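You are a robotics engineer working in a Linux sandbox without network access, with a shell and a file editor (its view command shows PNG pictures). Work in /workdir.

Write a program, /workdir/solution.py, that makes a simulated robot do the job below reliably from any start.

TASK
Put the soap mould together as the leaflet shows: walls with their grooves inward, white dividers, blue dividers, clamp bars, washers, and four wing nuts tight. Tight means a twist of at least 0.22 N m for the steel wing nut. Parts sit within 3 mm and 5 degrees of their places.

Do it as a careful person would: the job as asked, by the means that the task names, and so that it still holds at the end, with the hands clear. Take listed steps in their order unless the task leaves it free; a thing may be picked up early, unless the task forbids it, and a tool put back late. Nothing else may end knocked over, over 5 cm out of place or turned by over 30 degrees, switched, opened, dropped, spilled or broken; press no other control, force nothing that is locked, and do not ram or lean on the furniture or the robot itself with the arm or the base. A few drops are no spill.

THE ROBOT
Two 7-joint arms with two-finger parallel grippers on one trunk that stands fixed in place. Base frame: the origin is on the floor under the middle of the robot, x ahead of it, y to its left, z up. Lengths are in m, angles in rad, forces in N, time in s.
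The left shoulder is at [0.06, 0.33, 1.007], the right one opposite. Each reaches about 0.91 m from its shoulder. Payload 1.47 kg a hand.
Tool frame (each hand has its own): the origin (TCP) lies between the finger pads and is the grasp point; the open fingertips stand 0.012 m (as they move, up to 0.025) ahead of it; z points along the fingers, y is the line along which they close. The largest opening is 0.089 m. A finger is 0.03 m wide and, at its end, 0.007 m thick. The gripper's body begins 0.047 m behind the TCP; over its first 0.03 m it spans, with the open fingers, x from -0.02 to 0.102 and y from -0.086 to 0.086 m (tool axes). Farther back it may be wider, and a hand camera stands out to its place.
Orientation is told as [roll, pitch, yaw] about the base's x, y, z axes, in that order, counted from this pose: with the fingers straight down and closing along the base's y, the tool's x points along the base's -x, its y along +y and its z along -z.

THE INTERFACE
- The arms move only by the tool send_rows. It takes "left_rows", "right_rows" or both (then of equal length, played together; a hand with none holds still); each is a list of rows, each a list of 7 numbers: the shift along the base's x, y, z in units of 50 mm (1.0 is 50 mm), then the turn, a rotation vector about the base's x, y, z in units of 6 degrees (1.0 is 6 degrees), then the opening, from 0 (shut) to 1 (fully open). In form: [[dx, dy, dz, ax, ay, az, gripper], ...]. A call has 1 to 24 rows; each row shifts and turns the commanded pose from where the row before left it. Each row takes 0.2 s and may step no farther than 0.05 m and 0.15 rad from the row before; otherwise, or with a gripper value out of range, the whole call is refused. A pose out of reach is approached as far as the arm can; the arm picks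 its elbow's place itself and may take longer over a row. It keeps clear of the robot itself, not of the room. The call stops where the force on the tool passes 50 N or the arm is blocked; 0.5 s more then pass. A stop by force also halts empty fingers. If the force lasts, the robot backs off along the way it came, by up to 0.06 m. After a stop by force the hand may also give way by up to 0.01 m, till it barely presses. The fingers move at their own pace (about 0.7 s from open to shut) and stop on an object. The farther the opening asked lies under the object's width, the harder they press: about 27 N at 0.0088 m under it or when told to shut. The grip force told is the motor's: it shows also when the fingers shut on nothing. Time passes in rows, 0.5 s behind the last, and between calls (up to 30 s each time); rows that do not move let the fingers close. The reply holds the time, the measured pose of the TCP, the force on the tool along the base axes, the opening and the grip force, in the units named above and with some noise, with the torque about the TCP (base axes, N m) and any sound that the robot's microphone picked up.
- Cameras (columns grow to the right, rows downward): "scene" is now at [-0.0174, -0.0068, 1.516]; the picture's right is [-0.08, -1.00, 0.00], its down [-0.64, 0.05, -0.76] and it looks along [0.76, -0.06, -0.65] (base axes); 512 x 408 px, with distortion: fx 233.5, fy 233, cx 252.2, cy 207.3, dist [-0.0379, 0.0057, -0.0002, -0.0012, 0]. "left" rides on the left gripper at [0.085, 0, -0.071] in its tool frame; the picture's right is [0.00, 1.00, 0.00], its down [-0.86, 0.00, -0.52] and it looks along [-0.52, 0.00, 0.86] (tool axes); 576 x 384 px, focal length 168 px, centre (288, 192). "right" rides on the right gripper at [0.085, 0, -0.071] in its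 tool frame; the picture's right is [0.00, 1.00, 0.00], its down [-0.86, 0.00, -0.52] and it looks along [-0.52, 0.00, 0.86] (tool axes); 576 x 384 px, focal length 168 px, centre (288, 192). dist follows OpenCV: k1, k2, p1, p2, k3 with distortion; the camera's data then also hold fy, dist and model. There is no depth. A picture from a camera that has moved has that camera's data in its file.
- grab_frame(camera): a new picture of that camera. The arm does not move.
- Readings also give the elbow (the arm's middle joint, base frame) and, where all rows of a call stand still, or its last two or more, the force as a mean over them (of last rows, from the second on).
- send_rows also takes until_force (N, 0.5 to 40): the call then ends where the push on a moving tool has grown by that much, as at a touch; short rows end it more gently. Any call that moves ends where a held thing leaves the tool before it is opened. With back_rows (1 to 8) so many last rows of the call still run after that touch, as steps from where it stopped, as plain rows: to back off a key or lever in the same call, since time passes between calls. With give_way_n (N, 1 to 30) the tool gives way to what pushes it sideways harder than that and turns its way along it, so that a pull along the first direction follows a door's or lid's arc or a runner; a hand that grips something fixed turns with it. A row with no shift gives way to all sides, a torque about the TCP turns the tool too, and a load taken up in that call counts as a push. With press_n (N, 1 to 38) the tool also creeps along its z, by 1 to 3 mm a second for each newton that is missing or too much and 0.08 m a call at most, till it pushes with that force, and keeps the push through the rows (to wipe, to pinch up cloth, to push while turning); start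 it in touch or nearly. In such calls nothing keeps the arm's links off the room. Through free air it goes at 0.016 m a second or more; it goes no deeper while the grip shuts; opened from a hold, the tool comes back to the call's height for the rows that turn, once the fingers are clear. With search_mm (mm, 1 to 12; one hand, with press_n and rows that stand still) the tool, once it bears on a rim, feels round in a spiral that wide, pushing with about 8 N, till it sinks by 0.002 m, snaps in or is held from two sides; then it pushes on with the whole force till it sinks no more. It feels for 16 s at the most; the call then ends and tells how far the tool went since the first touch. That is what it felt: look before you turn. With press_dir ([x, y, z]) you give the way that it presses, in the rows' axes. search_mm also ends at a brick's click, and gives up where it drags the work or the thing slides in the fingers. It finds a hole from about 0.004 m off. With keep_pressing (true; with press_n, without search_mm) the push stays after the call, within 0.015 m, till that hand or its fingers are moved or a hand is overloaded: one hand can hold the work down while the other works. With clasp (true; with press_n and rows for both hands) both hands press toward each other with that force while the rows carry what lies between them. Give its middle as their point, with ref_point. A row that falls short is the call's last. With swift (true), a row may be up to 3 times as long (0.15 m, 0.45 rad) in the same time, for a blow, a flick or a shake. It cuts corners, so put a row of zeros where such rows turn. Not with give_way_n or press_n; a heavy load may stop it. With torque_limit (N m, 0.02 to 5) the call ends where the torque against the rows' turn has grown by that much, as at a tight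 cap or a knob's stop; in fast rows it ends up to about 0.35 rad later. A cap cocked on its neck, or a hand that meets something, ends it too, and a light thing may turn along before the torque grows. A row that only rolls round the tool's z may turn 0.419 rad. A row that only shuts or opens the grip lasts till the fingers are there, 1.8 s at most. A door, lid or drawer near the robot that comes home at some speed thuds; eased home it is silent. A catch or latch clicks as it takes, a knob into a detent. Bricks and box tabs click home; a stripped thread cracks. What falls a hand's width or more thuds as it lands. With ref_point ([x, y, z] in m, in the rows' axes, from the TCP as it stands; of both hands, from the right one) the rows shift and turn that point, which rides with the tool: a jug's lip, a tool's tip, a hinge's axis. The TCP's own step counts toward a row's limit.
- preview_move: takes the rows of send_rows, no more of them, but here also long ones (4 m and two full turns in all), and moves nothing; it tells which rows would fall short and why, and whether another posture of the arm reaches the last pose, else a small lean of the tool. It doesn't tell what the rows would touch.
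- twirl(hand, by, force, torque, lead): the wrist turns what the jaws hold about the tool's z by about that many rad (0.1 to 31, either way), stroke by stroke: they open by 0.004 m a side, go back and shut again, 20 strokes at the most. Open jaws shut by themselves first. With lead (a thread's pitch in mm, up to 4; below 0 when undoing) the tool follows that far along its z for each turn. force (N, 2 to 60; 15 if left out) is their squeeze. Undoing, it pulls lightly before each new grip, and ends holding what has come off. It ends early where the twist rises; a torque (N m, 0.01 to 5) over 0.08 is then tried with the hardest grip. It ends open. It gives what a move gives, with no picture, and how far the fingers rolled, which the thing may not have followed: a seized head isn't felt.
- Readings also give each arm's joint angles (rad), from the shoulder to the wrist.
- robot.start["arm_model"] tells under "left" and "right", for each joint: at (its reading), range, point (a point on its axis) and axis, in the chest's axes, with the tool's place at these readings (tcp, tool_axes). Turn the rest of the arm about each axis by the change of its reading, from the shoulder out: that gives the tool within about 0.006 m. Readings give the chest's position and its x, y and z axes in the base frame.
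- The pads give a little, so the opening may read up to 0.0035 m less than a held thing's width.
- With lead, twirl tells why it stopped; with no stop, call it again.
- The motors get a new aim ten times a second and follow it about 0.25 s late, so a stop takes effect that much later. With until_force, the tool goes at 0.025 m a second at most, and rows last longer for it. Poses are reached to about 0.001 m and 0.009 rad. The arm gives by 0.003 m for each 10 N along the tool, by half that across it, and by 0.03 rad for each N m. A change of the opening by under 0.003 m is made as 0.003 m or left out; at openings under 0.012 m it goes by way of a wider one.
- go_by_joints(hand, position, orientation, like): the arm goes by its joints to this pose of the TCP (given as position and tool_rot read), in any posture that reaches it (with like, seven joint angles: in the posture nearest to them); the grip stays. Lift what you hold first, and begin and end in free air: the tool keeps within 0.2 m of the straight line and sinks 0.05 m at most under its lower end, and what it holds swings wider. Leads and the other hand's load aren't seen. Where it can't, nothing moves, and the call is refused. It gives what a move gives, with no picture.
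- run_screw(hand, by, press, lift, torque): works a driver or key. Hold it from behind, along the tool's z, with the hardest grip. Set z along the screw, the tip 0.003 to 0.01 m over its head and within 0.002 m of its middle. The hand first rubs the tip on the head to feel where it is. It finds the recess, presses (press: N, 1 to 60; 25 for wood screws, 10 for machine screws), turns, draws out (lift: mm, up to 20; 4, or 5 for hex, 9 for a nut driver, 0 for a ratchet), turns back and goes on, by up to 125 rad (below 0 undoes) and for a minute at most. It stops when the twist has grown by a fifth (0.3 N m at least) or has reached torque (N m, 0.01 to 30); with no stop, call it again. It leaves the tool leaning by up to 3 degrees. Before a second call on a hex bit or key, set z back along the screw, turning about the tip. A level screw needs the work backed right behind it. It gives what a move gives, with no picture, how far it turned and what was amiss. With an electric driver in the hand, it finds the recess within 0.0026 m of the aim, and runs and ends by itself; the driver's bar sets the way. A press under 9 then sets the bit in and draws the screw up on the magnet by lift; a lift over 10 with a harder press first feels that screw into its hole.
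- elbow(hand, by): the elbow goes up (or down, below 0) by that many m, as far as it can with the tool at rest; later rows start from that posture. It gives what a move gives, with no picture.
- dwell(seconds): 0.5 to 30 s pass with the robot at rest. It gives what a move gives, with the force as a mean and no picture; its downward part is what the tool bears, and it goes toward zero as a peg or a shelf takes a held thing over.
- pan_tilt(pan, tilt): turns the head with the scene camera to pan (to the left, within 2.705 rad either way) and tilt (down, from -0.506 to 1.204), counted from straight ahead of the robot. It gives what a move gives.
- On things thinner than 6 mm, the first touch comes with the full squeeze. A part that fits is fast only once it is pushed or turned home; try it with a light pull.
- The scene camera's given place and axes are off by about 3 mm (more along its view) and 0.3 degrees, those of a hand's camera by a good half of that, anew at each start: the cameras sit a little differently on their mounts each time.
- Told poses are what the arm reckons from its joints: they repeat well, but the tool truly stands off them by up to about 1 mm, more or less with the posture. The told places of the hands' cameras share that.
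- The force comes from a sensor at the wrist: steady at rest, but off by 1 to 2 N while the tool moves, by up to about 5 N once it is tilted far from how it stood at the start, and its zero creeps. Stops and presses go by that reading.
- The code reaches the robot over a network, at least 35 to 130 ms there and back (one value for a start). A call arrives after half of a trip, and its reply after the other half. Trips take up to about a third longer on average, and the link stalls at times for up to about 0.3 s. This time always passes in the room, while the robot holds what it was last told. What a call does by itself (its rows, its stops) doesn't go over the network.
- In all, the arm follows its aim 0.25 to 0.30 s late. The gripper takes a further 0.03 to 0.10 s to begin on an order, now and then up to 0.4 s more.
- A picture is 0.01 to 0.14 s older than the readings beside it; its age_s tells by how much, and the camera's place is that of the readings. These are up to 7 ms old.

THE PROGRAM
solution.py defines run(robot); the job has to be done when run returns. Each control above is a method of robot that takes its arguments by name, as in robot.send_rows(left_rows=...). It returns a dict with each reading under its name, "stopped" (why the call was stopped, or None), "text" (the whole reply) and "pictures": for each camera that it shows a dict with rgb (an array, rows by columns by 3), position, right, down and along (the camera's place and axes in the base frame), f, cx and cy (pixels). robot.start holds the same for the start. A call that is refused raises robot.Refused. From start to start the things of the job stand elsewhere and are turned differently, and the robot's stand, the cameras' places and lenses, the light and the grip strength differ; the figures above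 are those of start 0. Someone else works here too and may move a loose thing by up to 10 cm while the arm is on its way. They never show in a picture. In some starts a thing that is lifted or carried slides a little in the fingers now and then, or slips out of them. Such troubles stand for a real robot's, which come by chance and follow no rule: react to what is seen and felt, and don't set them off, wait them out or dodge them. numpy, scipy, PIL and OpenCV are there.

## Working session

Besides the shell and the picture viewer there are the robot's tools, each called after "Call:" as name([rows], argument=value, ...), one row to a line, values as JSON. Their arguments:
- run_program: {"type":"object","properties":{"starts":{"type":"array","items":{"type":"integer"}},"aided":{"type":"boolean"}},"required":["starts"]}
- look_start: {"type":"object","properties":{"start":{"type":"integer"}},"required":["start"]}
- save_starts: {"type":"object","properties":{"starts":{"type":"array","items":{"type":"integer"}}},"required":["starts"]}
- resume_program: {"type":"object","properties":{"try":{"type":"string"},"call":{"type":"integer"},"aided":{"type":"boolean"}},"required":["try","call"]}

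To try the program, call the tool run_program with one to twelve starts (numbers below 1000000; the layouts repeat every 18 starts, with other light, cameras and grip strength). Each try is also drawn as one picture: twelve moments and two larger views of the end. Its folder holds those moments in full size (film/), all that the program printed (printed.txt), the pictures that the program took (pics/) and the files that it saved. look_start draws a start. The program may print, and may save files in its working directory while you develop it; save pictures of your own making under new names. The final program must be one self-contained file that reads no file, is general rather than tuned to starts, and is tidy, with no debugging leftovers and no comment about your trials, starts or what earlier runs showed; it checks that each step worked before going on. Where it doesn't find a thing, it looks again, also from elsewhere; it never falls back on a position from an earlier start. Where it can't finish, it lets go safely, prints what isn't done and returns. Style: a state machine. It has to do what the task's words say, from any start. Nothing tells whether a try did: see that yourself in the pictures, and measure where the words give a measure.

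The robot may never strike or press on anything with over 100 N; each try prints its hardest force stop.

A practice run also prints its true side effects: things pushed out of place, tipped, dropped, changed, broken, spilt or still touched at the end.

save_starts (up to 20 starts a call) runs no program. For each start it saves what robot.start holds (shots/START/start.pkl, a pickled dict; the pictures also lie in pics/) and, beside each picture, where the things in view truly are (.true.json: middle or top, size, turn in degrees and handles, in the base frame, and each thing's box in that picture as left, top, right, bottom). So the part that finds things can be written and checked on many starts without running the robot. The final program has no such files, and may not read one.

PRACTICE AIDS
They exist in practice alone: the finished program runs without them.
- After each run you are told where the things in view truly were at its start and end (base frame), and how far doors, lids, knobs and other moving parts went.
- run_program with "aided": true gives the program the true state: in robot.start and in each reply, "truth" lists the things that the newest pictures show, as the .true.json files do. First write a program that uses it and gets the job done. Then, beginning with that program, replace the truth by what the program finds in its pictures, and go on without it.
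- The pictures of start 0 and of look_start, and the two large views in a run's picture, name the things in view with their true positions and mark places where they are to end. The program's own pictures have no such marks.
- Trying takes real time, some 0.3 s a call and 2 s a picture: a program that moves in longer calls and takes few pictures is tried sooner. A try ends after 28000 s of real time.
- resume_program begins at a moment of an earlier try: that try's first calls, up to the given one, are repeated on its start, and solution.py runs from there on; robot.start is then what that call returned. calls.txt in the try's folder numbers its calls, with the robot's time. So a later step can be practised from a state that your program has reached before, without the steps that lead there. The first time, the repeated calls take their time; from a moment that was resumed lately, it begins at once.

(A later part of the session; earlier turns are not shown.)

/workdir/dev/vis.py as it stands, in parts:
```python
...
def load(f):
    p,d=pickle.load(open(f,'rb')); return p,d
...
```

```bash
cd /workdir && sed -n 420,800p src/70_job.py
```

```text
        centred = hand.pose @ inverse(grip)
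        along = apply(inverse(centred), part.pose[:3, 3])[0]
        part.pose = flat(*centred[:2, 3], part.pose[2, 3], heading(centred)) @ flat(along, 0, 0)
        self.held = inverse(hand.pose) @ part.pose

    def shut(self, plan):
        plan.hand.grip(0.0)
        note("  gripped", round(plan.hand.width, 4), brief(inverse(self.part.pose @ plan.grip) @ plan.hand.pose), plan.hand.force)  #DEV
        if not plan.hand.holds(plan.width):
            raise Trouble(f"the fingers did not get the {self.part.shape.name}")
        self.hand, self.plan, self.held = plan.hand, plan, inverse(plan.hand.pose) @ self.part.pose

    def lift(self, by):
        hand, self.refuge = self.hand, self.part.pose
        low, high = raised(hand.aim, 0.02), hand.within_reach(raised(hand.aim, by))
        if follow({hand: hand.path(low, 0.005, spin=0.0) + hand.path(high, 0.015, spin=0.0, start=low)}):
            raise Trouble(f"the {self.part.shape.name} did not come up")

    def pick(self):
        self.use(self.plan.hand)
        self.take(self.plan)
        self.loose.remove(self.part)
        self.lift(LIFT)
        return self.insert if self.place else self.set_aside

    def carry(self, pose):
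        """Bring the held part to a pose in free air."""
        goal = pose @ inverse(self.held)
        self.hand.travel(goal, FREE_AIR + goal[2, 3] - pose[2, 3], 0.03)
        self.feel_held()

    def feel_held(self):
        if not self.hand.holds(self.plan.width):
            raise Trouble(f"the {self.part.shape.name} slipped out of the fingers")

    def let_go(self):
        self.hand.grip(self.plan.opening)
        self.part.pose, self.held = self.hand.pose @ self.held, None
        self.hand.rise()
        self.hand.opening = 0.06

    def set_down(self, pose):
        hand = self.hand
        self.carry(raised(pose, 0.045))
        stopped = hand.trim(raised(pose, -4 * MM) @ inverse(self.held), 0.004, until_force=9)
        note("  set down", stopped, brief(inverse(pose) @ hand.pose @ self.held), hand.force)  #DEV
        self.let_go()

    def set_aside(self):
        self.set_down(self.plan.target)
        self.sight_part(self.plan.target, self.hand.look())
        self.loose.append(self.part)
        self.part = None
        return self.survey if self.setbacks else self.clear_way

    def true_place(self, nominal):
        """A place's pose, moved to suit the grooves as the walls really stand."""
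        wall = {SHORT_WALL: LONG_WALL, WHITE_DIVIDER: SHORT_WALL, BLUE_DIVIDER: LONG_WALL}.get(self.place.shape)
        if not wall:
            return nominal
        ends, walls = [], [place for place in self.places if place.shape is wall]
        for end in apply(nominal, [(side * self.place.shape.size[0] / 2, 0, 0) for side in (-1, 1)]):
            mate = min(walls, key=lambda place: np.linalg.norm(place.seat[:3, 3] - end))
            ends.append(apply(mate.seat @ inverse(mate.poses[0]), end))
        span = ends[1] - ends[0]
        return flat(*(ends[0] + span / 2), np.arctan2(span[1], span[0]))

    def insert(self):
        """Line the held part up over its place."""
        hand, part, place = self.hand, self.part, self.place
        if part.shape is NUT:
            nominal = min(place.poses, key=lambda pose: abs(hand.wrist_angle(self.base @ pose @ inverse(self.held)) - 305 * DEG))
        else:
            nominal = min(place.poses, key=lambda pose: abs(wrap(heading(self.base @ pose) - heading(self.plan.target))))
        self.carry(raised(self.base @ nominal, place.entry - nominal[2, 3] + (0.012 if part.shape.small else SAG)))
        self.sight_mould([hand.look()], [(part.shape, hand.pose @ self.held)])
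        self.target, self.tries = self.true_place(nominal), 0
        return self.start_thread if part.shape is NUT else self.lower

    def touch_down(self, height, step, force):
        """Lower the held part toward a height over its place; after a miss, a little to one side. Returns the height reached."""
        hand, place = self.hand, self.base @ self.target
        if self.tries == len(FEEL_AROUND):
            raise Trouble(f"the {self.place.name} does not go in")
        goal = place @ flat(*FEEL_AROUND[self.tries], height) @ inverse(self.held)
        if self.tries:
            hand.shift(5 * MM * UP)
        hand.move(frame((*goal[:2, 3], hand.aim[2, 3]), goal[:3, :3]))
        note("  hover", brief(inverse(place) @ hand.pose @ self.held), hand.force)  #DEV
        stopped = hand.trim(goal, step, until_force=force)
        note("  down", stopped, brief(inverse(place) @ hand.pose @ self.held), hand.force)  #DEV
        self.tries += 1
        self.feel_held()
        return (hand.pose @ self.held)[2, 3] - place[2, 3]

    def lower(self):
        """Lower the part in. It is home if it stops well under the rims that it could have landed on."""
        if self.touch_down(-2.5 * MM, 0.003, 7) > min(0.023, 0.62 * (self.place.entry - self.target[2, 3])):
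            return self.lower
        self.hand.look()  #DEV
        self.let_go()
        return self.check

    def check(self):
        """See from two sides that the part sits in its place."""
        x, y, _ = apply(self.base, 0.6 * self.target[:3, 3])
        views = [self.hand.look_from(overhead(x + 0.02 + aside, y + aside, 0.99, 15 * DEG)) for aside in (-0.035, 0.035)]
        self.sight_mould(views, [(self.place.shape, self.base @ self.target)])
        if not self.is_seated(views, self.place, self.target):
            raise Trouble(f"the {self.place.name} does not sit right")
        for place in self.places:       # the parts shift in their play as others go in
            if place.seat is not None and not place.shape.small and place is not self.place:
                self.is_seated(views, place, place.seat)
        self.target, self.setbacks = None, 0
        return self.choose

    # ----- states: a wing nut

    def start_thread(self):
        """Set the nut on its stud, turn it under a light push, and try it with a light pull."""
        hand, place = self.hand, self.place
        height = self.touch_down(4 * MM, 0.0015, 3)
        if 9.7 * MM < height < 11.8 * MM and self.tries < 4:     # it stands on the stud's end
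            return self.start_thread
        hand.spin(90 * DEG - hand.wrist_angle(hand.aim), 0.3, press_n=4)
        before = hand.position[2]
        note("  turned", brief(inverse(self.base @ self.target) @ hand.pose @ self.held), hand.force)  #DEV
        hand.shift(8 * MM * UP, 0.001, until_force=7)
        note("  pulled", brief(inverse(self.base @ self.target) @ hand.pose @ self.held), hand.force)  #DEV
        hand.take_up_creep()
        if hand.position[2] - before > 2.5 * MM:
            return self.start_thread
        hand.grip(CLEAR_OF_WINGS)
        self.held, place.seat, place.hand = None, self.target, hand
        hand.take_up_creep()
        hand.trim(tool(apply(self.base @ self.target, (FINGERTIP + 3.5 * MM) * UP), tool_yaw(hand.aim)), 0.003)
        return self.turn_nut

    def return_to_nut(self):
        place, hand = self.place, self.use(self.place.hand)
        hand.opening = CLEAR_OF_WINGS
        self.sight_mould([hand.look_from(raised(self.base @ place.hold, 0.035))])
        if hand.trim(self.base @ place.hold, 0.005, until_force=5):
            raise Trouble(f"the fingers met something at the {place.name}")
        self.target = place.seat
        return self.tighten if place.tightenings else self.turn_nut

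    def grip_nut(self):
        """Shut the jaws on the nut's hub, after turning back half a turn if the wrist nears its end."""
        hand, place = self.hand, self.place
        if hand.wrist_angle(hand.aim) < 125 * DEG:
            if hand.opening < CLEAR_OF_WINGS:
                hand.grip(CLEAR_OF_WINGS)
            hand.spin(np.pi, 0.4)
        if hand.opening:
            hand.grip(0.0)
        if not hand.holds(HOLDS[NUT][0]):
            raise Trouble(f"the fingers did not get the {place.name}")

    def twist_nut(self, angle, swing, **stops):
        hand, place = self.hand, self.place
        before = hand.wrist_angle(hand.pose)
        stopped = hand.spin(-angle, swing, **stops)
        place.turned += before - hand.wrist_angle(hand.pose)
        place.hold = inverse(self.base) @ hand.aim
        return stopped

    def turn_nut(self):
        """Run the nut down by one stroke."""
        if self.place.turned > 12 * 2 * np.pi:
            raise Trouble(f"the {self.place.name} does not tighten")
        self.grip_nut()
        seated = self.twist_nut(self.hand.wrist_angle(self.hand.aim) - 90 * DEG, 0.14, torque_limit=0.16)
        return self.tighten if seated else self.turn_nut

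    def tighten(self):
        """Turn the nut on in small steps until the twist that it takes is well over the one asked."""
        hand, place = self.hand, self.place
        self.grip_nut()
        while hand.wrist_angle(hand.aim) > 60 * DEG:
            self.twist_nut(3 * DEG, 0.02)
            note("   twist", place.name, hand.reading("ft_torque")[2], round(place.turned / DEG), round(hand.width, 4))  #DEV
            place.twist = hand.twist(TIGHT)
            if place.twist >= TIGHT:
                if place.turned < 4 * 2 * np.pi:
                    raise Trouble(f"the {place.name} jams before it is down")
                place.tightenings += 1
                hand.grip(CLEAR_OF_WINGS)
                hand.rise(0.04)
                self.target, self.setbacks = None, 0
                return self.choose
        return self.turn_nut

    # ----- states: a part that has fallen

    def surroundings(self):
        return self.solids() + [(LINER, self.base)] + [(PEGS, board.pose) for board in self.found(BOARD)]

    def look_around(self, pose):
        """Close views from all sides, by the nearer hand."""
        spot = np.clip(pose[:2, 3], *BEFORE_LEAFLET)
        hand = self.use(self.left if spot[1] > 0 else self.right)
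        hand.opening = FULL_OPENING
        return [hand.look_from(overhead(*(spot + aside), 1.0))
                for aside in ((-0.09, -0.06), (0.01, -0.1), (0.07, 0), (0.01, 0.1), (-0.09, 0.06))]

    def seek_fallen(self):
        """Find the part, however it lies, in the survey's pictures and then from close by."""
        part, solids, colour = self.part, self.surroundings(), self.part.shape.colours[0]
        clues = [Clues(view, colour, solids) for view in self.views]
        last = flat(*part.pose[:2, 3], TABLE + 0.04, heading(part.pose))
        _, centre = locate(clues, part.shape, solids, unexplained(clues, last) + [last], 3)
        views = self.look_around(centre)
        score, centre = locate([Clues(view, colour, solids) for view in views], part.shape, solids, [centre], 6)
        note("fallen", part.shape.name, round(score, 2), show(centre), centre[:3, 2])  #DEV
        fallen_note(self, views, centre)  #DEV
        if score < 0.4:
            raise Trouble(f"one {part.shape.name} is not to be seen")
        part.pose = resting(part.shape, centre)
        return self.choose_remedy

    def seek_tipped(self):
        """See from close by how a tipped nut lies."""
        part = self.part
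        self.loose.remove(part)
        fit = Fit(self.look_around(part.pose), part.shape, part.pose, self.solids(), ASKEW)
        note("tipped", show(fit.pose), brief(inverse(flat(*fit.pose[:3, 3], heading(fit.pose))) @ fit.pose), about(fit))  #DEV
        fallen_note(self, None, fit.pose)  #DEV
        if not fit.good:
            raise Trouble(f"the {part.shape.name} is not where it was")
        part.pose = flat(*fit.pose[:2, 3], BOARD_TOP if self.over_holder(fit.pose) else TABLE, heading(fit.pose))
        return self.choose_remedy

    def choose_remedy(self):
        """Take the part where there is room for that, or else drag it first; after a failed grasp, rather drag it."""
        remedies, self.place = [(plan_rescue, ROOMY), (plan_drag, ROOMY), (plan_rescue, CRAMPED), (plan_drag, None)], None
        for planner, margins in sorted(remedies, key=lambda remedy: self.fumbled and remedy[0] is plan_rescue):
            self.plan = planner(self.hand, self.part, self.surroundings(), margins)
            if self.plan:
                self.setbacks += 1
                return self.lift_fallen if planner is plan_rescue else self.drag
        raise Trouble(f"the {self.part.shape.name} lies where it can't be taken")

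    def drag(self):
        """Draw the part into the open, under the tips of the shut fingers."""
        part, plan, hand = self.part, self.plan, self.hand
        pose, hand.opening, self.fumbled = part.pose @ plan.grip, 0.0, False
        note("drag", show(pose), (plan.target - part.pose)[:3, 3] * 1000)  #DEV
        hand.travel(hand.within_reach(raised(pose, HAND_HEIGHT - pose[2, 3])), HAND_HEIGHT)
        if not hand.trim(raised(pose, 0.03), 0.005, until_force=3):
            hand.trim(raised(pose, -8 * MM), 0.002, until_force=3)
        note("  touched", brief(inverse(pose) @ hand.pose))  #DEV
        if hand.position[2] > pose[2, 3] + 0.015:
            raise Trouble(f"the fingers met something over the {part.shape.name}")
        hand.shift((plan.target - part.pose)[:3, 3] * (1, 1, 0), 0.004, press_n=4, press_dir=[0, 0, -1], until_force=15)
        hand.take_up_creep()
        part.pose = plan.target
        hand.rise()
        return self.recover

    def lift_fallen(self):
        """Take the part as it lies. The fingers feel for what it lies on, and back off by as much as they grow in shutting."""
        part, plan, hand = self.part, self.plan, self.hand
        pose, hand.opening, self.fumbled = part.pose @ plan.grip, plan.opening, True
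        note("rescue", show(part.pose), part.pose[:3, 2], "grip", brief(plan.grip), round(plan.cost), plan.width, round(plan.opening, 4))  #DEV
        before = pose @ frame((0, 0, -RUN_IN))
        hand.travel(hand.within_reach(raised(before, max(0.025, HAND_HEIGHT + 0.01 - before[2, 3]))), HAND_HEIGHT + 0.01)
        growth = fingertip(plan.width) - fingertip(plan.opening)
        if not hand.trim(before, 0.005, until_force=4):
            hand.trim(pose @ frame((0, 0, growth + 2.5 * MM)), 0.002, until_force=4)
        note("  reached", brief(inverse(pose) @ hand.pose))  #DEV
        if np.linalg.norm(hand.position - pose[:3, 3]) > 0.01:
            raise Trouble(f"the fingers met something at the fallen {part.shape.name}")
        uphill = (plan.opening - plan.width) / 2 * abs(pose[2, 1] / pose[2, 2])
        hand.trim(hand.aim @ frame((0, 0, -max(0.0, growth - uphill) - 0.3 * MM)), 0.002)
        self.shut(plan)
        self.lift(max(0.03, FREE_AIR - apply(part.pose, box_corners(*part.shape.boxes[0]))[:, 2].min()))
        self.feel_held()
        self.fumbled = False
        if plan.width != part.shape.size[1]:
            return self.stand_up if part.shape is TIPPED_NUT else self.hand_over
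        onward, self.refuge = self.plan_onward(Part(part.shape, None), hand, [(0, inverse(self.held))])
        plan.target, plan.opening = onward.target, onward.opening
        return self.insert if self.place else self.set_aside

    def stand_up(self):
        """Swing the nut up and let it settle on its foot. If it isn't held for that, lay it where it is easily taken anew."""
        hand, grip = self.hand, inverse(self.held)
        swing = grip[1, 2] < -0.2
        attitude = flat(0, 0, 0.01, -np.pi / 2) @ rolled(np.pi / 2) if swing else np.eye(4)
        spots = [(pose[:3, 3] - SHOULDER[hand.side], min(room, 0.09)) for room, pose in self.free_spots(self.part) if heading(pose) == 0]
        for span, _ in sorted(spots, key=lambda spot: abs(np.hypot(*spot[0][:2]) - 0.58) - 3 * spot[1])[:30]:
            target = flat(*(SHOULDER[hand.side] + span), np.arctan2(span[1], span[0])) @ attitude
            if plan_move([hand], [(0, grip)], Part(TIPPED_NUT, None), [target], self.solids()):
                note("stand up", swing, show(target))  #DEV
                self.set_down(target)
                return self.recover
        raise Trouble("there is no room to stand the wing nut up")

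    def plan_onward(self, part, hand, ways):
        """A plan for a rescued part, and a spot to park it. A divider does not stand by itself and goes straight to its place."""
        parking, place = self.plan_parking(part, [hand], ways), self.open_places()[0]
        plan = self.plan_for(part, place, [hand], ways) if part.shape in DIVIDERS else None
        self.place = place if plan else None
        return plan or parking, parking.target

    def hand_over(self):
        """Turn the part upright in the air, and let the other hand take it by its top edge."""
        part, giver, taker, grip = self.part, self.hand, self.other(self.hand), inverse(self.held)
        spot = np.array([0.56, -0.06 * giver.outward, 0.95])
        x, y, _ = spot - SHOULDER[giver.side]
        upright = flat(0, 0, 0, np.arctan2(y, x) - np.arctan2(grip[1, 2], grip[0, 2]))
        giver.travel(frame(spot, (upright @ rolled(-np.sign(grip[1, 2]) * np.pi / 2) @ grip)[:3, :3]), spot[2], 0.03)
        if giver.move(frame(spot, (upright @ grip)[:3, :3]), swing=0.1, spin=0.0):
            raise Trouble(f"the {part.shape.name} was not turned upright")
        self.feel_held()
        pose = giver.pose @ self.held
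        part.pose = flat(*pose[:3, 3], heading(pose))
        ways = [(cost, way) for cost, way in grips(part.shape) if way[2, 2] < -0.999 and abs(way[0, 3] - grip[0, 3]) > HANDS_APART]
        taker.untwist()
        plan, spot = self.plan_onward(part, taker, ways)
        self.take(plan)
        self.refuge = spot
        note("  forces", giver.force, taker.force)  #DEV
        giver.retreat()
        giver.stand_by()
        return self.insert if self.place else self.set_aside

    # ----- states: the end, and setbacks

    def push_back(self):
        """Slide the finished mould back to where its base stood."""
        if np.linalg.norm(self.base[:2, 3] - self.home[:2, 3]) < 0.025:
            return None
        stations, _ = plan_way(self.home, [self.base], self.fixed_outlines(), [])
        note("way back", [show(pose) for pose in stations])  #DEV
        self.slide(stations[-2::-1])
        return self.push_back

    def recover(self):
        """Lift the hands clear, put down what is still held and look at everything afresh."""
        if self.held is not None and not self.hand.holds(self.plan.width):
            self.part.pose, self.held = self.hand.pose @ self.held, None
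        for hand in self.hands:
            if self.held is None or hand is not self.hand:
                hand.retreat()
        if self.held is not None:
            self.target = None
            self.other(self.hand).stand_by()
            self.hand.point_down()
            self.set_down(self.refuge)
        return self.survey

    def finish(self):
        """Let go of anything held, take the hands away and tell what is not done."""
        if self.held is not None:
            with contextlib.suppress(Trouble):
                self.hand.point_down()
                self.hand.shift((TABLE - (self.hand.pose @ self.held)[2, 3]) * UP, 0.005, until_force=4)
        for hand in self.hands:
            with contextlib.suppress(Trouble):
                if hand.opening == 0 or hand.aim[2, 3] < HAND_HEIGHT:
                    hand.retreat()
                hand.stand_by()
        undone = [place.name for place in self.places if place.seat is None or (place.shape is NUT and not place.tightenings)]
        twists = ", ".join(f"{place.twist:.2f}" for place in self.places if place.shape is NUT)
        print(f"Not done: {', '.join(undone)}." if undone else f"The mould is together; its wing nuts took {twists} N m.")


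def run(robot):
    Job(robot).run()
```

```bash
cd /workdir && cat src/30_shapes.py src/40_view.py src/50_find.py
```

```text
# --------------------------------------------------------------------------- the parts' shapes

TABLE = 0.74
BOARD_TOP = TABLE + 8 * MM      # the rack's floor and the boards that carry washers and nuts
BASE_HEIGHT, STUD_HEIGHT = 19.6 * MM, 99 * MM
STUDS = [(118, 80), (-118, 80), (118, -80), (-118, -80)]
RACK_SLOTS = range(-80, 81, 40)


def rectangle(length, width, middle=0.0, notches=(), depth=0.0):
    """Corners, anticlockwise; notches (place, width) are cut into the +y side."""
    left, right, side = middle - length / 2, middle + length / 2, width / 2
    corners = [(left, -side), (right, -side), (right, side)]
    for place, gap in sorted(notches, reverse=True):
        corners += [(place + gap / 2, side), (place + gap / 2, side - depth),
                    (place - gap / 2, side - depth), (place - gap / 2, side)]
    return corners + [(left, side)]


def outline(corners, z, tone=0):
    """Points on the rim of a level face, as rows (x, y, z, outward x, outward y, tone), in mm."""
    rows = []
    for start, end in zip(np.array(corners, float), np.roll(corners, -1, axis=0)):
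        length = np.linalg.norm(end - start)
        along = (end - start) / length
        margin = min(2.5, 0.4 * length)
        for distance in np.linspace(margin, length - margin, int(np.clip(length / 5, 3, 24))):
            rows.append([*(start + along * distance), z, along[1], -along[0], tone])
    return rows


def circle(x, y, z, diameter, hole=False, tone=0, angles=range(0, 360, 20)):
    side = -1 if hole else 1
    return [[x + c * diameter / 2, y + s * diameter / 2, z, side * c, side * s, tone]
            for c, s in ((np.cos(angle * DEG), np.sin(angle * DEG)) for angle in angles)]


class Shape:
    """A kind of part: its size, the rims of its upper faces and the boxes that it fills."""

    def __init__(self, name, size, rims, colours, boxes=None):
        self.name, self.size, self.colours = name, np.array(size) * MM, colours
        self.small = size[0] < 50
        rims = np.array(rims, float)
        self.points = rims[:, :3] * MM
        self.outward = np.pad(rims[:, 3:5], ((0, 0), (0, 1)))
        self.tones = rims[:, 5].astype(int)
        self.boxes = np.array(boxes or [((0, 0, size[2] / 2), size)], float) * MM


BASE = Shape("base", (296, 208, 18.6), outline(rectangle(296, 208), 18.6) + outline(rectangle(187.7, 139.4), 19, tone=1),
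             ("wood", "white"), [((0, 0, 9.3), (296, 208, 18.6))] + [((x, y, 58.5), (8, 8, 81)) for x, y in STUDS])
LINER = Shape("liner and studs", (187.7, 139.4, 19), outline(rectangle(187.7, 139.4), 19), ("white",),
              [((0, 0, 9.6), (187.7, 139.4, 19.2))] + [((x, y, 59), (8.4, 8.4, 81)) for x, y in STUDS])
LONG_WALL = Shape("long wall", (268, 20, 45),
                  outline(rectangle(268, 20.2, 0, [(100, 15.2), (48, 7.3), (0, 7.3), (-48, 7.3), (-100, 15.2)], 5), 45)
                  + circle(118, 0, 45, 10.4, hole=True) + circle(-118, 0, 45, 10.4, hole=True), ("wood",))
SHORT_WALL = Shape("short wall", (148, 12, 45), outline(rectangle(146.2, 12.3, 0, [(24, 7.2), (-24, 7.2)], 4), 45), ("wood",))
WHITE_DIVIDER = Shape("white divider", (194, 4, 55),
                      [row for length, middle in ((46.2, -74.3), (41.8, -24), (41.8, 24), (46.2, 74.3))
                       for row in outline(rectangle(length, 4.3, middle), 55)], ("white",))
BLUE_DIVIDER = Shape("blue divider", (148, 4, 55), outline(rectangle(148.2, 4.3), 55), ("blue",))
BAR = Shape("clamp bar", (196, 32, 14.5), outline(rectangle(196, 32), 14.5)
            + circle(80, 0, 14.5, 10.5, hole=True) + circle(-80, 0, 14.5, 10.5, hole=True), ("wood",))
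WASHER = Shape("washer", (22, 22, 9), [row for z in (0, 9) for row in circle(0, 0, z, 21.3, angles=range(0, 360, 10))], ("black",))
NUT = Shape("wing nut", (40, 16, 22), circle(0, 0, 10.6, 16.2, angles=[a + b for a in (0, 180) for b in range(30, 151, 10)])
            + circle(0, 0, 10.6, 7.4, hole=True), ("white",),
            [((0, 0, 5.3), (14, 14, 10.6)), ((15, 0, 13), (8, 1.5, 16)), ((-15, 0, 13), (8, 1.5, 16))])
WING = np.array([(7.5, -8.6), (12.5, -7.8), (17.3, -3.4), (20, 3.2), (18.6, 7.4), (14.3, 8.3), (9.5, 4.8), (7.5, 1.2)])
TIPPED_NUT = Shape("tipped wing nut", (40, 22, 19),     # on its side, with the wings toward +y and sloping down
                   [(x, y, 8.5 - 0.47 * y, *rest) for wing in (WING, WING[::-1] * (-1, 1)) for x, y, _, *rest in outline(wing, 0) if abs(x) > 8.5],
                   ("white",), [((0, -4.5, 9.5), (14, 14, 19)), ((0, 0, 2), (40, 17, 4))])
BOARD = Shape("board", (110, 100, 8), outline(rectangle(110, 100), 8), ("wood",))
PEGS = Shape("pegs", (64, 66, 19), outline(rectangle(64, 66), 19), ("wood",), [((x, y, 13), (6, 6, 12)) for x, y in rectangle(58, 60)])
RACK = Shape("rack", (120, 196, 8), outline(rectangle(120, 196), 8), ("wood",),
             [((0, 0, 4), (120, 196, 8))] + [((x, y, 14), (15, 18, 12)) for x in (-50, 50) for y in RACK_SLOTS])
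RACK_SLOT = Shape("rack slot", (124, 44, 12), outline(rectangle(124, 44), 0), ("wood",))  #DEV
DIVIDERS = WHITE_DIVIDER, BLUE_DIVIDER
HOLDERS = {BOARD: 2, RACK: 1}
WING_CRESTS = np.array([(end * x, 0, z) for x, z in ((10, 16), (12, 19), (14, 21), (16, 22), (18, 21)) for end in (1, -1)]) * MM


# --------------------------------------------------------------------------- pictures

# One finger's outline in the hand camera, (pixels from the middle column, row), for four openings.
FINGER_OUTLINES = {
    0.000: [(0, 209), (10, 209), (23, 229), (37, 268), (78, 306), (142, 323), (160, 384), (0, 384), (0, 290), (0, 235)],
    0.040: [(33, 209), (44, 209), (57, 229), (84, 268), (130, 304), (188, 330), (228, 384), (38, 384), (34, 290), (28, 235)],
    0.062: [(48, 213), (61, 213), (73, 230), (102, 268), (150, 302), (195, 333), (252, 384), (75, 384), (55, 296), (44, 240)],
    0.089: [(75, 221), (87, 221), (97, 232), (124, 268), (170, 300), (218, 335), (262, 384), (110, 384), (88, 312), (66, 251)]}
HAND_OUTLINE = [(0, 316), (115, 316), (170, 340), (225, 384), (0, 384)]


def hand_mask(opening, shape, margin=5):
    outlines = np.array(list(FINGER_OUTLINES.values()), float)
    finger = np.apply_along_axis(lambda values: np.interp(opening, list(FINGER_OUTLINES), values), 0, outlines)
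    mask = np.zeros(shape, np.uint8)
    for corners, side in itertools.product((finger, np.array(HAND_OUTLINE)), (1, -1)):
        cv2.fillPoly(mask, [np.int32(corners * (side, 1) + (shape[1] / 2, 0))], 1)
    return cv2.dilate(mask, np.ones((2 * margin + 1,) * 2, np.uint8)) > 0


def white_point(picture):
    """The camera's brightness and colour cast, as the hand's white shell shows them."""
    return np.median(picture["rgb"][345:380, 230:350], axis=(0, 1)) / 165


class View:
    """A picture of a hand camera, with the camera's place."""

    def __init__(self, picture, opening, side, correction, white):
        self.side, self.white = side, np.float32(white)
        self.image = cv2.GaussianBlur(np.asarray(picture["rgb"], np.float32), (0, 0), 0.5)
        axes = np.array([picture["right"], picture["down"], picture["along"]]).T
        self.told = frame(picture["position"], Rotation.from_matrix(axes).as_matrix())
        self.pose = self.told @ correction
        self.focal, self.centre = picture["f"], np.array([picture["cx"], picture["cy"]]) - 0.5
        self.clear = np.float32(~hand_mask(opening, self.image.shape[:2]))
        self.clear[:2], self.clear[-2:], self.clear[:, :2], self.clear[:, -2:] = 0, 0, 0, 0

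    def project(self, points):
        local = apply(inverse(self.pose), points)
        return local[..., :2] / np.maximum(local[..., 2:], 1e-4) * self.focal + self.centre

    def sample(self, pixels, image=None):
        """The image's values at a table of pixels."""
        pixels = np.clip(pixels, -9, 9999).astype(np.float32)
        return cv2.remap(self.image if image is None else image, pixels[..., 0], pixels[..., 1], cv2.INTER_LINEAR)

    def likeness(self, pixels, colour):
        """How well pixels of this picture agree with a colour's name, from 0 to 1."""
        balanced = np.minimum(pixels / self.white, 255 / self.white.max()) + 4
        red, green, blue = np.moveaxis(balanced, -1, 0)
        most = balanced.max(axis=-1)

        def ramp(value, none, full):
            return np.clip((value - none) / (full - none), 0, 1)

        if colour == "wood":
            return ramp(red / green, 0.93, 0.98) * ramp(red / blue, 1.15, 1.33) * ramp(most, 20, 40)
        if colour == "green":
            return ramp(green / red, 1.09, 1.17) * ramp(green / blue, 0.83, 0.91)
        if colour == "blue":
            return ramp(blue / red, 1.22, 1.9) * ramp(blue / green, 1.08, 1.4)
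        if colour == "black":
            return ramp(green, 130, 95)
        return ramp(red / blue, 1.42, 1.22) * ramp(red / blue, 0.64, 0.73) * ramp(green / red, 1.27, 1.17) * ramp(most, 32, 68)

    def sees(self, points, solids):
        """Which points lie neither behind the hand nor behind one of the (shape, pose) solids."""
        seen = self.sample(self.project(points)[None], self.clear)[0] > 0.99
        for shape, pose in solids:
            into = inverse(pose)
            ends = apply(into, points)
            rays = apply(into, self.pose[:3, 3]) - ends
            rays /= np.linalg.norm(rays, axis=1, keepdims=True)
            rays[np.abs(rays) < 1e-9] = 1e-9
            for middle, size in shape.boxes:
                reach = size / 2 + (1.0 * MM, 1.0 * MM, 0.0)
                near, far = (middle - reach - ends) / rays, (middle + reach - ends) / rays
                enter, leave = np.minimum(near, far).max(axis=1), np.maximum(near, far).min(axis=1)
                seen &= (leave < enter) | (leave < 2 * MM)
        return seen


# --------------------------------------------------------------------------- fitting a shape to edges

PROFILE_STEP = 0.25
GOOD_FIT = 0.5
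RESTING = np.array([4 * MM, 4 * MM, 0, 0, 0, 3 * DEG])      # how far a pose may be off, in the part's own axes
ASKEW = np.array([4 * MM, 4 * MM, 3 * MM, 10 * DEG, 10 * DEG, 10 * DEG])


def nudge(change):
    return frame(change[:3], turn(change[3:]))


class Rim:
    """A shape's visible rim points in one view, and the edge strength across the rim at each."""

    def __init__(self, view, shape, pose, solids, reach):
        if shape is WASHER:     # so dark that only its silhouette shows: the top's far half and the foot's near half
            facing = np.sum(shape.outward * (apply(inverse(pose), view.pose[:3, 3]) - shape.points), axis=1) > 0
            shown = facing == (shape.points[:, 2] == 0)
        else:
            shown, solids = True, [*solids, (shape, pose)]
        self.index = np.flatnonzero(shown & view.sees(apply(pose, shape.points), solids))
        points, outward = shape.points[self.index], shape.outward[self.index]
        self.offsets = np.arange(-reach, reach + 0.01, PROFILE_STEP)
        self.strength, self.slope, self.hue = np.zeros((0, len(self.offsets))), np.zeros((0, 6)), np.zeros(0)
        if not len(points):
            return

        def moved(by):
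            return (view.project(apply(pose, points + 1e-5 * by)) - self.pixels) / 1e-5

        self.pixels = view.project(apply(pose, points))
        normal = moved(np.cross(UP, outward))[:, ::-1] * (1, -1)
        normal *= np.sign(np.sum(normal * moved(outward), axis=1, keepdims=True)) / np.linalg.norm(normal, axis=1, keepdims=True)
        gradient = np.stack([np.sum(normal * moved(axis), axis=1) for axis in np.eye(3)], axis=1)
        self.slope = np.hstack([gradient, np.cross(points, gradient)])
        self.normal = normal  #DEV

        def colours(offsets):
            return view.sample(self.pixels[:, None] + offsets[None, :, None] * normal[:, None])

        own = view.sample(view.project(apply(pose, points - 2 * MM * outward))[None])[0]
        self.hue = np.zeros(len(own))
        tones, stretches = shape.tones[self.index], np.rint(points[:, 0] / 0.06) * (shape in DIVIDERS)      # these glare in places
        for tone, stretch in set(zip(tones, stretches)):
            group = (tones == tone) & (stretches == stretch)
            self.hue[group] = view.likeness(own[group], shape.colours[tone])
            own[group] = 0 if shape is WASHER else np.median(own[group], axis=0)
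        inner = np.linalg.norm(colours(self.offsets - 1.5) - own[:, None], axis=2)
        outer = np.linalg.norm(colours(self.offsets + 1.5) - own[:, None], axis=2)
        self.contrast = np.linalg.norm(colours(self.offsets + 0.6) - colours(self.offsets - 0.6), axis=2)
        leaves_face = np.clip(0.5 + (outer - inner) / (outer + inner + 10), 0, 1)
        self.strength = leaves_face * self.contrast / (self.contrast + 15)

    def edges(self, spread):
        """Each point's offset to its likeliest edge, in pixels, and how sure that edge is."""
        if not len(self.strength):
            return np.zeros(0), np.zeros(0)
        before, here, after = self.contrast[:, :-2], self.contrast[:, 1:-1], self.contrast[:, 2:]
        merit = ((here >= before) & (here > after)) * self.strength[:, 1:-1]
        best = np.argmax(merit * np.exp(-0.5 * (self.offsets[1:-1] / spread) ** 2), axis=1)
        pick = (np.arange(len(best)), best)
        bend = np.minimum(before[pick] + after[pick] - 2 * here[pick], -1e-6)
        fraction = np.clip(0.5 * (before[pick] - after[pick]) / bend, -0.5, 0.5)
        return self.offsets[best + 1] + fraction * PROFILE_STEP, merit[pick]


def best_shift(rims, slack):
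    """Search the level shifts and turns within the slack for the one that meets most edges."""
    slope, strength = np.vstack([rim.slope for rim in rims]), np.vstack([rim.strength for rim in rims])
    steps = np.linspace(-1, 1, 11)
    trials = np.array([(x, y, 0, 0, 0, yaw) for x in steps for y in steps for yaw in steps])
    scores = -0.01 * np.sum(trials ** 2, axis=1)
    strength = np.pad(ndimage.gaussian_filter1d(strength, 2, axis=1), ((0, 0), (1, 1)))
    for direction in (slope[:, 0] ** 2 > slope[:, 1] ** 2, slope[:, 0] ** 2 <= slope[:, 1] ** 2):
        columns = np.rint((trials * slack) @ slope[direction].T / PROFILE_STEP).astype(int) + strength.shape[1] // 2
        found = strength[np.flatnonzero(direction), np.clip(columns, 0, strength.shape[1] - 1)]
        scores += found.sum(axis=1) / (direction.sum() + 0.1 * len(slope) + 1)
    return trials[np.argmax(scores)] * slack


class Fit:
    """A shape's pose as its rims show it. merit: about the share of the visible rim that lies on edges."""

    def __init__(self, views, shape, pose, solids=(), slack=RESTING, search=True):
        def look(reach):
            return [Rim(view, shape, pose, solids, reach) for view in views]

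        guess, free = pose, slack > 0
        if search:
            pose = pose @ nudge(best_shift(look(10), slack))
        for spread in (2.0, 1.2, 0.8, 0.6, 0.6):
            self.rims = look(4)
            offsets, sureness = np.hstack([rim.edges(spread) for rim in self.rims])
            slope = np.vstack([rim.slope for rim in self.rims])[:, free]
            weights = sureness / (1 + (offsets / spread) ** 2) ** 2
            drift = np.r_[apply(inverse(guess), pose[:3, 3]), guess[:3, :3].T @ rotation_between(guess, pose)]
            information = slope.T @ (weights[:, None] * slope) + np.diag(slack[free] ** -2)
            change = np.zeros(6)
            change[free] = np.linalg.solve(information, slope.T @ (weights * offsets) - drift[free] / slack[free] ** 2)
            pose = pose @ nudge(change)
        on_edge = (np.abs(offsets) < 0.9) & (sureness > 0.25) & (np.hstack([rim.hue for rim in self.rims]) > 0.05)
        index = np.hstack([rim.index for rim in self.rims])
        endwise = np.abs(shape.outward[index, 0]) > 0.7
        groups = [index >= 0] if shape.small else [endwise, ~endwise]
        cover = len(np.unique(index)) / min(len(shape.points), 300)
        self.pose, self.shares = pose, [on_edge[group].sum() / (group.sum() + 1) for group in groups]
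        self.count, self.cover = len(offsets), cover  #DEV
        self.merit = np.mean(self.shares) * min(1.0, 0.5 + cover)
        self.good = self.merit > GOOD_FIT


# --------------------------------------------------------------------------- finding parts

def level_grid(low, high, z, cell):
    xs, ys = np.arange(low[0], high[0], cell), np.arange(low[1], high[1], cell)
    return np.stack([*np.meshgrid(xs, ys), np.full((len(ys), len(xs)), z)], axis=-1)


def level_maps(views, grid, colours):
    """The views laid over one level: the edges (as doubled angles) and the likeness to each colour."""
    edges, likenesses, total = 0.0, 0.0, 0.0
    for view in views:
        pixels = view.project(grid)
        image = view.sample(pixels)
        weight = cv2.erode(view.sample(pixels, view.clear), np.ones((3, 3))) / np.sum((grid - view.pose[:3, 3]) ** 2, axis=-1)
        tensor = np.sum((cv2.Sobel(image, -1, 1, 0) + 1j * cv2.Sobel(image, -1, 0, 1)) ** 2, axis=-1)
        edges = edges + weight * tensor / (np.abs(tensor) + 90 ** 2)
        likenesses = likenesses + weight * np.array([view.likeness(image, colour) for colour in colours])
        total = total + weight
    return edges / (total + 1), likenesses / (total + 1)


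def stamp_mean(image, offsets, weights):
    """At each cell, the weighted mean of the image at the given offsets from it."""
    cells = np.rint(offsets[:, :2]).astype(int)
    half = np.abs(cells).max(axis=0)
    kernel = np.zeros(2 * half[::-1] + 1, np.float32)
    np.add.at(kernel, (cells[:, 1] + half[1], cells[:, 0] + half[0]), weights / len(cells))
    return cv2.filter2D(np.float32(image), -1, kernel, borderType=cv2.BORDER_CONSTANT)


def candidates(views, shape, z, low, high, count):
    """The likeliest poses of a shape that stands at height z with its middle between two corners."""
    reach = np.hypot(*shape.size[:2]) / 2
    cell = (2.5 if shape.size[0] * shape.size[1] > 0.005 else 1.5) * MM
    grid = level_grid(np.subtract(low, reach), np.add(high, reach), z + np.median(shape.points[:, 2]), cell)
    edges, likenesses = level_maps(views, grid, shape.colours)
    edges = ndimage.gaussian_filter(edges, 0.7)
    best, best_yaw = np.zeros(grid.shape[:2]), np.zeros(grid.shape[:2])
    for yaw in np.arange(0, 2 * np.pi if shape is TIPPED_NUT else np.pi, np.pi / 3 if shape in (WASHER, NUT) else 2.3 * cell / reach):
        points, outward = shape.points @ turn(UP * yaw).T, shape.outward @ turn(UP * yaw).T
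        doubled = (outward[:, 0] + 1j * outward[:, 1]) ** 2
        score = stamp_mean(edges.real, points / cell, doubled.real) + stamp_mean(edges.imag, points / cell, doubled.imag)
        for tone, image in enumerate(likenesses):
            inside = (points - 2 * MM * outward)[shape.tones == tone]
            score *= stamp_mean(image, inside / cell, np.ones(len(inside)))
        best_yaw[score > best] = yaw
        best = np.maximum(best, score)
    best *= np.all((grid[..., :2] >= low) & (grid[..., :2] <= high), axis=-1)
    peaks = np.argwhere((best == ndimage.maximum_filter(best, 9)) & (best > 0.04))
    peaks = sorted(map(tuple, peaks), key=lambda peak: -best[peak])[:count]
    return [flat(*grid[peak][:2], z, best_yaw[peak]) for peak in peaks]


def along_wings(views, pose):
    """A nut's pose, turned so that its x lies along the bright crests of the wings."""
    yaws = np.arange(-90, 90, 4) * DEG
    crests = np.array([apply(pose @ flat(0, 0, 0, yaw), WING_CRESTS) for yaw in yaws])
    shine = 0.0
    for view in views:
        pixels = view.project(crests)
        colours = view.sample(pixels)
        shine = shine + (view.likeness(colours, "white") * colours.min(axis=-1) * view.sample(pixels, view.clear)).sum(axis=1)
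    return pose @ flat(0, 0, 0, yaws[np.argmax(ndimage.gaussian_filter1d(shine, 1.5, mode="wrap"))])


def corners(shape, pose, margin=0.0):
    return apply(pose, [(x, y, 0) for x, y in rectangle(*(shape.size[:2] + 2 * margin))])[:, :2]


def gap(first, second):
    """The distance between two convex outlines across the side that parts them best; below 0 if they overlap."""
    sides = np.vstack([np.roll(outline, -1, axis=0) - outline for outline in (first, second)])
    normals = sides[:, ::-1] * (1, -1) / np.linalg.norm(sides, axis=1, keepdims=True)
    one, other = first @ normals.T, second @ normals.T
    return np.max(np.maximum(one.min(axis=0) - other.max(axis=0), other.min(axis=0) - one.max(axis=0)))


def find(views, shape, guesses, count, solids):
    """The best fits, up to count, of parts of this shape that stand free of the known solids."""
    fits = []
    for pose in guesses:
        ways = [along_wings(views, pose) if shape is NUT else pose]
        if shape in (LONG_WALL, SHORT_WALL):
            ways.append(pose @ flat(0, 0, 0, np.pi))
        fits += [Fit(views, shape, way, solids, ASKEW if shape is TIPPED_NUT else RESTING) for way in ways]
    found, overlap = [], min(3 * MM, shape.size[1] - 6 * MM)
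    for fit in sorted(fits, key=lambda fit: -fit.merit):
        taken = [(shape, other.pose) for other in found] + [
            (other, pose) for other, pose in solids if 2 * MM - other.size[2] < pose[2, 3] - fit.pose[2, 3] < shape.size[2] - 2 * MM]
        free = all(gap(corners(shape, fit.pose), corners(*solid)) > -overlap for solid in taken)
        if free and fit.merit > (0.15 if shape in HOLDERS else GOOD_FIT):
            found.append(fit)
    return found[:count]


def green_map(views, low, high, cell):
    """Where the bare table shows in at least one view."""
    grid = level_grid(low, high, TABLE, cell)
    green = [view.likeness(view.sample(pixels), "green") * view.sample(pixels, view.clear)
             for view in views for pixels in [view.project(grid)]]
    return grid, np.max(green, axis=0) > 0.5


def calibrate(views, base):
    """The error in a camera's told place, from views of the base with the hand turned every way."""
    slack = np.array([0.01, 0.01, 1e-6, 1e-6, 1e-6, 0.05, 0.003, 0.003, 0.003, 0.004, 0.004, 0.004])
    error = np.zeros(6)
    for spread in (5, 4, 3, 2, 1.2, 0.8, 0.6, 0.6):
        information, pull, hits = np.diag(slack ** -2), np.r_[np.zeros(6), -error / slack[6:] ** 2], []
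        for view in views:
            view.pose = view.told @ nudge(error)
            rim = Rim(view, BASE, base, [], max(4, 2 * spread))
            offsets, sureness = rim.edges(spread)
            seen_from = inverse(base) @ view.pose
            axes, place = seen_from[:3, :3], seen_from[:3, 3]
            transfer = np.block([[axes, np.cross(place, axes.T).T], [np.zeros((3, 3)), axes]])
            slope, weights = np.hstack([rim.slope, -rim.slope @ transfer]), sureness / (1 + (offsets / spread) ** 2) ** 2
            information += slope.T @ (weights[:, None] * slope)
            pull += slope.T @ (weights * offsets)
            hits += list((np.abs(offsets) < 0.7) & (sureness > 0.25))
        change = np.linalg.solve(information, pull)
        base, error = base @ nudge(change[:6]), error + change[6:]
    return nudge(error), np.mean(hits)
```

```bash
cd /workdir && cat dev/dropnut.py && cat /tmp/n6.py && ls runs | tail -8 && python - <<'E'
import json,glob
import numpy as np
lo={}
for f in sorted(glob.glob('shots/*/pics/*scene*.true.json')):
    t=json.load(open(f))
    things=t if isinstance(t,list) else t.get('things',t)
    for th in things:
        p=th.get('middle') or th.get('top')
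        if p is None: continue
        lo.setdefault(th['name'].rstrip('0123456789 _'),[]).append(p)
for k,v in lo.items():
    v=np.array(v); print(k,len(v),v.min(0),v.max(0))
E
```

```text
# dev only: with the base at the front, takes nuts and lets them go early in the carry; stands tipped ones up
_drops = [0]
_R = np.random.default_rng(5)
def _choose(self):
    tipped = self.found(TIPPED_NUT)
    if tipped:
        self.part = tipped[0]
        return self.seek_tipped
    note("NUTS", len(self.found(NUT)), [show(p.pose) for p in self.found(NUT)])
    print("upright nuts:", len(self.found(NUT)))
    if _drops[0] >= DROPS: raise SystemExit
    self.setbacks = 0
    self.place = self.places[-4 + int(_R.integers(4))]
    for part in sorted(self.found(NUT), key=lambda p: p.pose[2, 3] > TABLE):
        self.part, self.plan = part, self.plan_for(part, self.place, self.hands, grips(NUT))
        if self.plan: return self.pick
    raise SystemExit
_choose.__name__ = "choose"
Job.choose = _choose
def _drop_insert(self):
    _drops[0] += 1
    hand = self.hand
    board = min(self.found(BOARD), key=lambda b: b.pose[1, 3])
    spot = apply(board.pose, (*_R.uniform(-0.05, 0.05, 2), 0.11))
    hand.travel(tool(spot, np.pi + _R.uniform(-1.5, 1.5), _R.uniform(0.2, 0.5)), 0.88)
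    rows = hand.rows([frame((0, 0, 0.01 * k)) @ hand.aim for k in (1, 2, 3)])
    for row in rows: row[6] = 0.4
    note("DROP", show(hand.aim))
    self.link.call("send_rows", **{hand.side + "_rows": rows})
    hand.aim, hand.opening = hand.pose, 0.4 * FULL_OPENING
    raise Trouble("dropped on purpose")
_insert = Job.insert
def _either(self): return _drop_insert(self) if self.part.shape is NUT else _insert(self)
_either.__name__ = "insert"
Job.insert = _either
DROPS = 4
def run(robot):
    global _R
    _R = np.random.default_rng(int(abs(robot.start["left_position"][0] * 1e4 + robot.start["right_position"][1] * 1e6)))
    try: Job(robot).run()
    except SystemExit: print("test over")
exec(open('/workdir/dev/tools.py').read())
CASES=[('035_start66',201,547,-299),('035_start66',250,515,-697),('035_start66',311,515,-697),('035_start66',500,581,-306),('035_start66',550,718,-575),('035_start66',579,718,-575),
('035_start68',214,476,-304),('035_start68',265,613,-480),('035_start68',301,613,-480),('035_start68',339,613,-480),('035_start68',375,458,-395),('035_start68',421,455,-398)]
def views(run,call):
    run='runs/'+run
    return [run_view(run,p[0]) for p in [p for p in run_pics(run) if p[0]<=call][-12:]]
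if __name__=='__main__':
  for run,call,x,y in CASES:
    V=views(run,call); out=[]
    for z in (BOARD_TOP,TABLE):
        for k,g in enumerate(candidates(V,TIPPED_NUT,z,*BEFORE_LEAFLET,7)):
            f=Fit(V,TIPPED_NUT,g,[],ASKEW); near=np.hypot(g[0,3]*1000-x,g[1,3]*1000-y)<20
            out.append((round(float(f.merit),2),'*' if near else '',k,round(z,3),round(heading(f.pose)/DEG),round(g[0,3]*1000),round(g[1,3]*1000)))
    print(run,call,sorted([o for o in out if o[1]])[::-1][:3],'  false',sorted([o for o in out if not o[1]])[::-1][:2])
033_start82
033_start83
034_start84
034_start85
034_start86
034_start87
035_start66
035_start68
```

```bash
cd /workdir && for r in runs/035*; do echo == $r; grep -n -E "tipped|stand up|rescue|TROUBLE|dropped|DROP|set down|gripped|reached|found wing|found tipped" $r/printed.txt | cut -c1-230 | head -60; done
```

```text
== runs/035_start66
2:Setback: dropped on purpose.
4:Setback: dropped on purpose.
6:Setback: dropped on purpose.
20:Setback: dropped on purpose.
== runs/035_start68
3:Setback: dropped on purpose.
5:Setback: dropped on purpose.
7:Setback: dropped on purpose.
9:Setback: dropped on purpose.
10:Setback: the fingers did not get the tipped wing nut.
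```

```bash
cd /workdir && cat lg; ls shots/0 shots/0/pics; head -c 1200 shots/0/pics/*scene*.true.json; cat dev/tools.py | head -80; cat /tmp/z.py
```

```text
#!/bin/bash
# lg RUN [tail]
grep -v ' pic \|found\|STATE' runs/$1*/log.txt | sed 's/stopped in row \([0-9]*\) ([a-z]* hand): the force on the tool changed by as much as was asked; the commanded pose now lies on the row.s line, as far along as the tool got/touch@\1/' | cut -c1-${W:-200} | tail -${2:-60}
shots/0:
pics
start.pkl

shots/0/pics:
000_left.json
000_left.png
000_left.true.json
000_right.json
000_right.png
000_right.true.json
000_scene.json
000_scene.png
000_scene.true.json
{"time_s": 0.0, "things": [{"name": "mould base", "centre": [0.763, -0.046, 0.789], "size": [0.296, 0.208, 0.099], "yaw": -93.0, "tilt": 0, "foot_top_z": [0.74, 0.839], "box": [212, 199, 281, 244]}, {"name": "long mould wall", "centre": [0.716, 0.149, 0.762], "size": [0.268, 0.02, 0.045], "yaw": 176.0, "tilt": 0, "foot_top_z": [0.74, 0.785], "box": [195, 210, 210, 261]}, {"name": "short mould wall", "centre": [0.739, 0.264, 0.762], "size": [0.148, 0.012, 0.045], "yaw": 161.0, "tilt": 0, "foot_top_z": [0.74, 0.785], "box": [168, 240, 176, 246]}, {"name": "clamp bar", "centre": [0.48, -0.011, 0.747], "size": [0.196, 0.032, 0.015], "yaw": -98.0, "tilt": 0, "foot_top_z": [0.74, 0.755], "box": [215, 273, 268, 285]}, {"name": "long mould wall", "centre": [0.727, 0.201, 0.762], "size": [0.268, 0.02, 0.045], "yaw": 178.0, "tilt": 0, "foot_top_z": [0.74, 0.785], "box": [184, 208, 199, 259]}, {"name": "short mould wall", "centre": [0.783, 0.348, 0.762], "size": [0.148, 0.012, 0.045], "yaw": -176.0, "tilt": 0, "foot_top_z": [0.74, 0.785]}, {"name": "clamp bar", "centre": [0.6, 0.009, 0.747], "size": [0.196, 0.032, 0.015], "yaw": -101.0, "tilt":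 0, "foot_top_z": [0.74, 0.755], "box": [211, 248import glob,pickle,json,os,sys
_src=''.join(open(f).read() for f in sorted(glob.glob('/workdir/src/*.py')))
exec(compile(_src,'src','exec'),globals())
np.set_printoptions(precision=2,suppress=True,linewidth=180)
SH={'mould base':'BASE','long mould wall':'LONG_WALL','short mould wall':'SHORT_WALL','long white divider':'WHITE_DIVIDER','short blue divider':'BLUE_DIVIDER','clamp bar':'BAR','thick washer':'WASHER'}
def truth(start):
    T={}
    for f in glob.glob(f'/workdir/shots/{start%18}/pics/*.true.json'):
        for t in json.load(open(f))['things']: T[(t['name'],tuple(t['centre']))]=t
    return [(globals()[SH[t['name']]],flat(*t['centre'][:2],t['foot_top_z'][0],t['yaw']*DEG)) for t in T.values() if SH.get(t['name']) in globals()]
def overlay(view,items,scale=3,solids=(),crop=None,gamma=0.75):
    im=np.uint8(255*(np.clip(view.image,0,255)[...,::-1]/255)**gamma)
    im=cv2.resize(im,None,fx=scale,fy=scale,interpolation=cv2.INTER_CUBIC)
    for shape,pose in items:
        P=apply(pose,shape.points); seen=view.sees(P,[s for s in solids if s[1] is not pose])
        for uv in view.project(P[seen]) if seen.any() else []:
            cv2.circle(im,tuple(np.int32(np.round(((uv+0.5)*scale-0.5)*8))),8,(255,0,255),-1,cv2.LINE_AA,3)
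    if crop: im=im[crop[1]*scale:crop[3]*scale,crop[0]*scale:crop[2]*scale]
    return im
def show(pose): return f'({pose[0,3]*1000:.1f},{pose[1,3]*1000:.1f},{pose[2,3]*1000:.1f} yaw {heading(pose)/DEG:.2f} tilt {np.arccos(min(1,pose[2,2]))/DEG:.2f})'
def tile(ims,cols):
    H=max(i.shape[0] for i in ims); W=max(i.shape[1] for i in ims)
    ims=[cv2.copyMakeBorder(i,0,H-i.shape[0],0,W-i.shape[1],0) for i in ims]
    while len(ims)%cols: ims.append(np.zeros_like(ims[0]))
    return np.vstack([np.hstack(ims[i:i+cols]) for i in range(0,len(ims),cols)])
CALL0=0
def note(*a): print(*a)
def trace(*a): pass
def brief(p):
    r = Rotation.from_matrix(p[:3, :3]).as_rotvec() / DEG
    return f"<{p[0,3]*1000:.1f},{p[1,3]*1000:.1f},{p[2,3]*1000:.1f} r {r[0]:.1f},{r[1]:.1f},{r[2]:.2f}>"
def about(f): return f" m={f.merit:.2f} n={f.count}"
def run_pics(run):
    import re
    return [(int(m[1]),m[2],float(m[3])) for m in re.finditer(r'pic (\d+) (\w+) ([-\d.e]+)',open(run+'/log.txt').read())]
def run_state(run,call=None):
    S=pickle.load(open(run+'/states.pkl','rb')); k=max(c for c in S if call is None or c<=call)
    return pickle.loads(S[k])
def run_file(run,call):
    files=sorted((f for f in glob.glob(f'{run}/pics/*.png') if not os.path.basename(f).startswith('000')),key=lambda f:int(os.path.basename(f).split('_')[0]))
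    P=run_pics(run); files=files[-len(P):]
    return files[[n for n,_,_ in P].index(call)]
def run_view(run,call,calibrated=True):
    for n,side,w in run_pics(run):
        if n==call:
            f=run_file(run,call); assert side in f
            p=json.load(open(f[:-3]+'json')); p['rgb']=cv2.imread(f)[...,::-1]
            C=run_state(run)['hands'][side=='right']['correction'] if calibrated else np.eye(4)
            first=next(n for n,s,_ in run_pics(run) if s==side)
            W=run_state(run)['hands'][side=='right'].get('white')
            if W is None: W=white_point({'rgb':cv2.imread(run_file(run,first))[...,::-1]})
            return View(p,w,side,C,W)
def job_at(run,call):
    S=run_state(run,call); J=object.__new__(Job); J.places=leaflet()
    SS={s.name:s for s in (BASE, LONG_WALL, SHORT_WALL, WHITE_DIVIDER, BLUE_DIVIDER, BAR, WASHER, NUT, BOARD, RACK_SLOT, RACK)}
    for p,v in zip(J.places,S['places']): vars(p).update(v)
    J.loose=[Part(SS[p['shape'][1]],p['pose']) for p in S['loose']]
    vars(J).update({k:v for k,v in S['rest'].items() if isinstance(v,(np.ndarray,int,float))})
    return J
def marks(view,fit,shape,scale=3,crop=None,gamma=0.75):
    im=overlay(view,[],scale,gamma=gamma)
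    for r in fit.rims[:1]:
        o,s=r.edges(0.6)
        for uv,a,b,h in zip(r.pixels,o,s,r.hue):
            c=(0,255,0) if abs(a)<0.9 and b>0.25 and h>0.3 else (255,0,0) if h<=0.3 else (0,0,255)
            cv2.circle(im,tuple(np.int32(np.round(((uv+0.5)*scale-0.5)*8))),12,c,-1,cv2.LINE_AA,3)
    if crop: im=im[crop[1]*scale:crop[3]*scale,crop[0]*scale:crop[2]*scale]
    return im
def run_truth(run): return pickle.load(open(run+'/truth.pkl','rb'))
def hand_pose(readings,side):
    return frame(readings[side+'_position'],Rotation.from_euler('xyz',readings[side+'_tool_rot']).as_matrix()@POINTING_DOWN)
def fallen_note(*a): pass
# z.py RUN:call:x,y ...  the three nearest views of a spot, among the pictures of the survey before that call
exec(open('/workdir/dev/tools.py').read())
ims=[]
for a in sys.argv[1:]:
    run,call,xy=a.split(':'); run=glob.glob('runs/'+run+'*')[0]; c=np.array([*map(float,xy.split(',')),745])*MM
    V=[run_view(run,p[0]) for p in [p for p in run_pics(run) if p[0]<=int(call)][-12:]]
    V=sorted((v for v in V if v.sees(c[None],[])[0]),key=lambda v:np.linalg.norm(v.pose[:3,3]-c))[:3]
    for v in V:
        u=np.clip(np.int32(v.project(c[None])[0]),45,(531,339)); im=overlay(v,[],4)[(u[1]-45)*4:(u[1]+45)*4,(u[0]-45)*4:(u[0]+45)*4].copy()
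        ims.append(cv2.putText(im,a,(5,20),0,0.5,(0,255,255),1))
    ims+=[ims[0]*0]*(3-len(V))
cv2.imwrite('/tmp/a.png',tile(ims,3))
```

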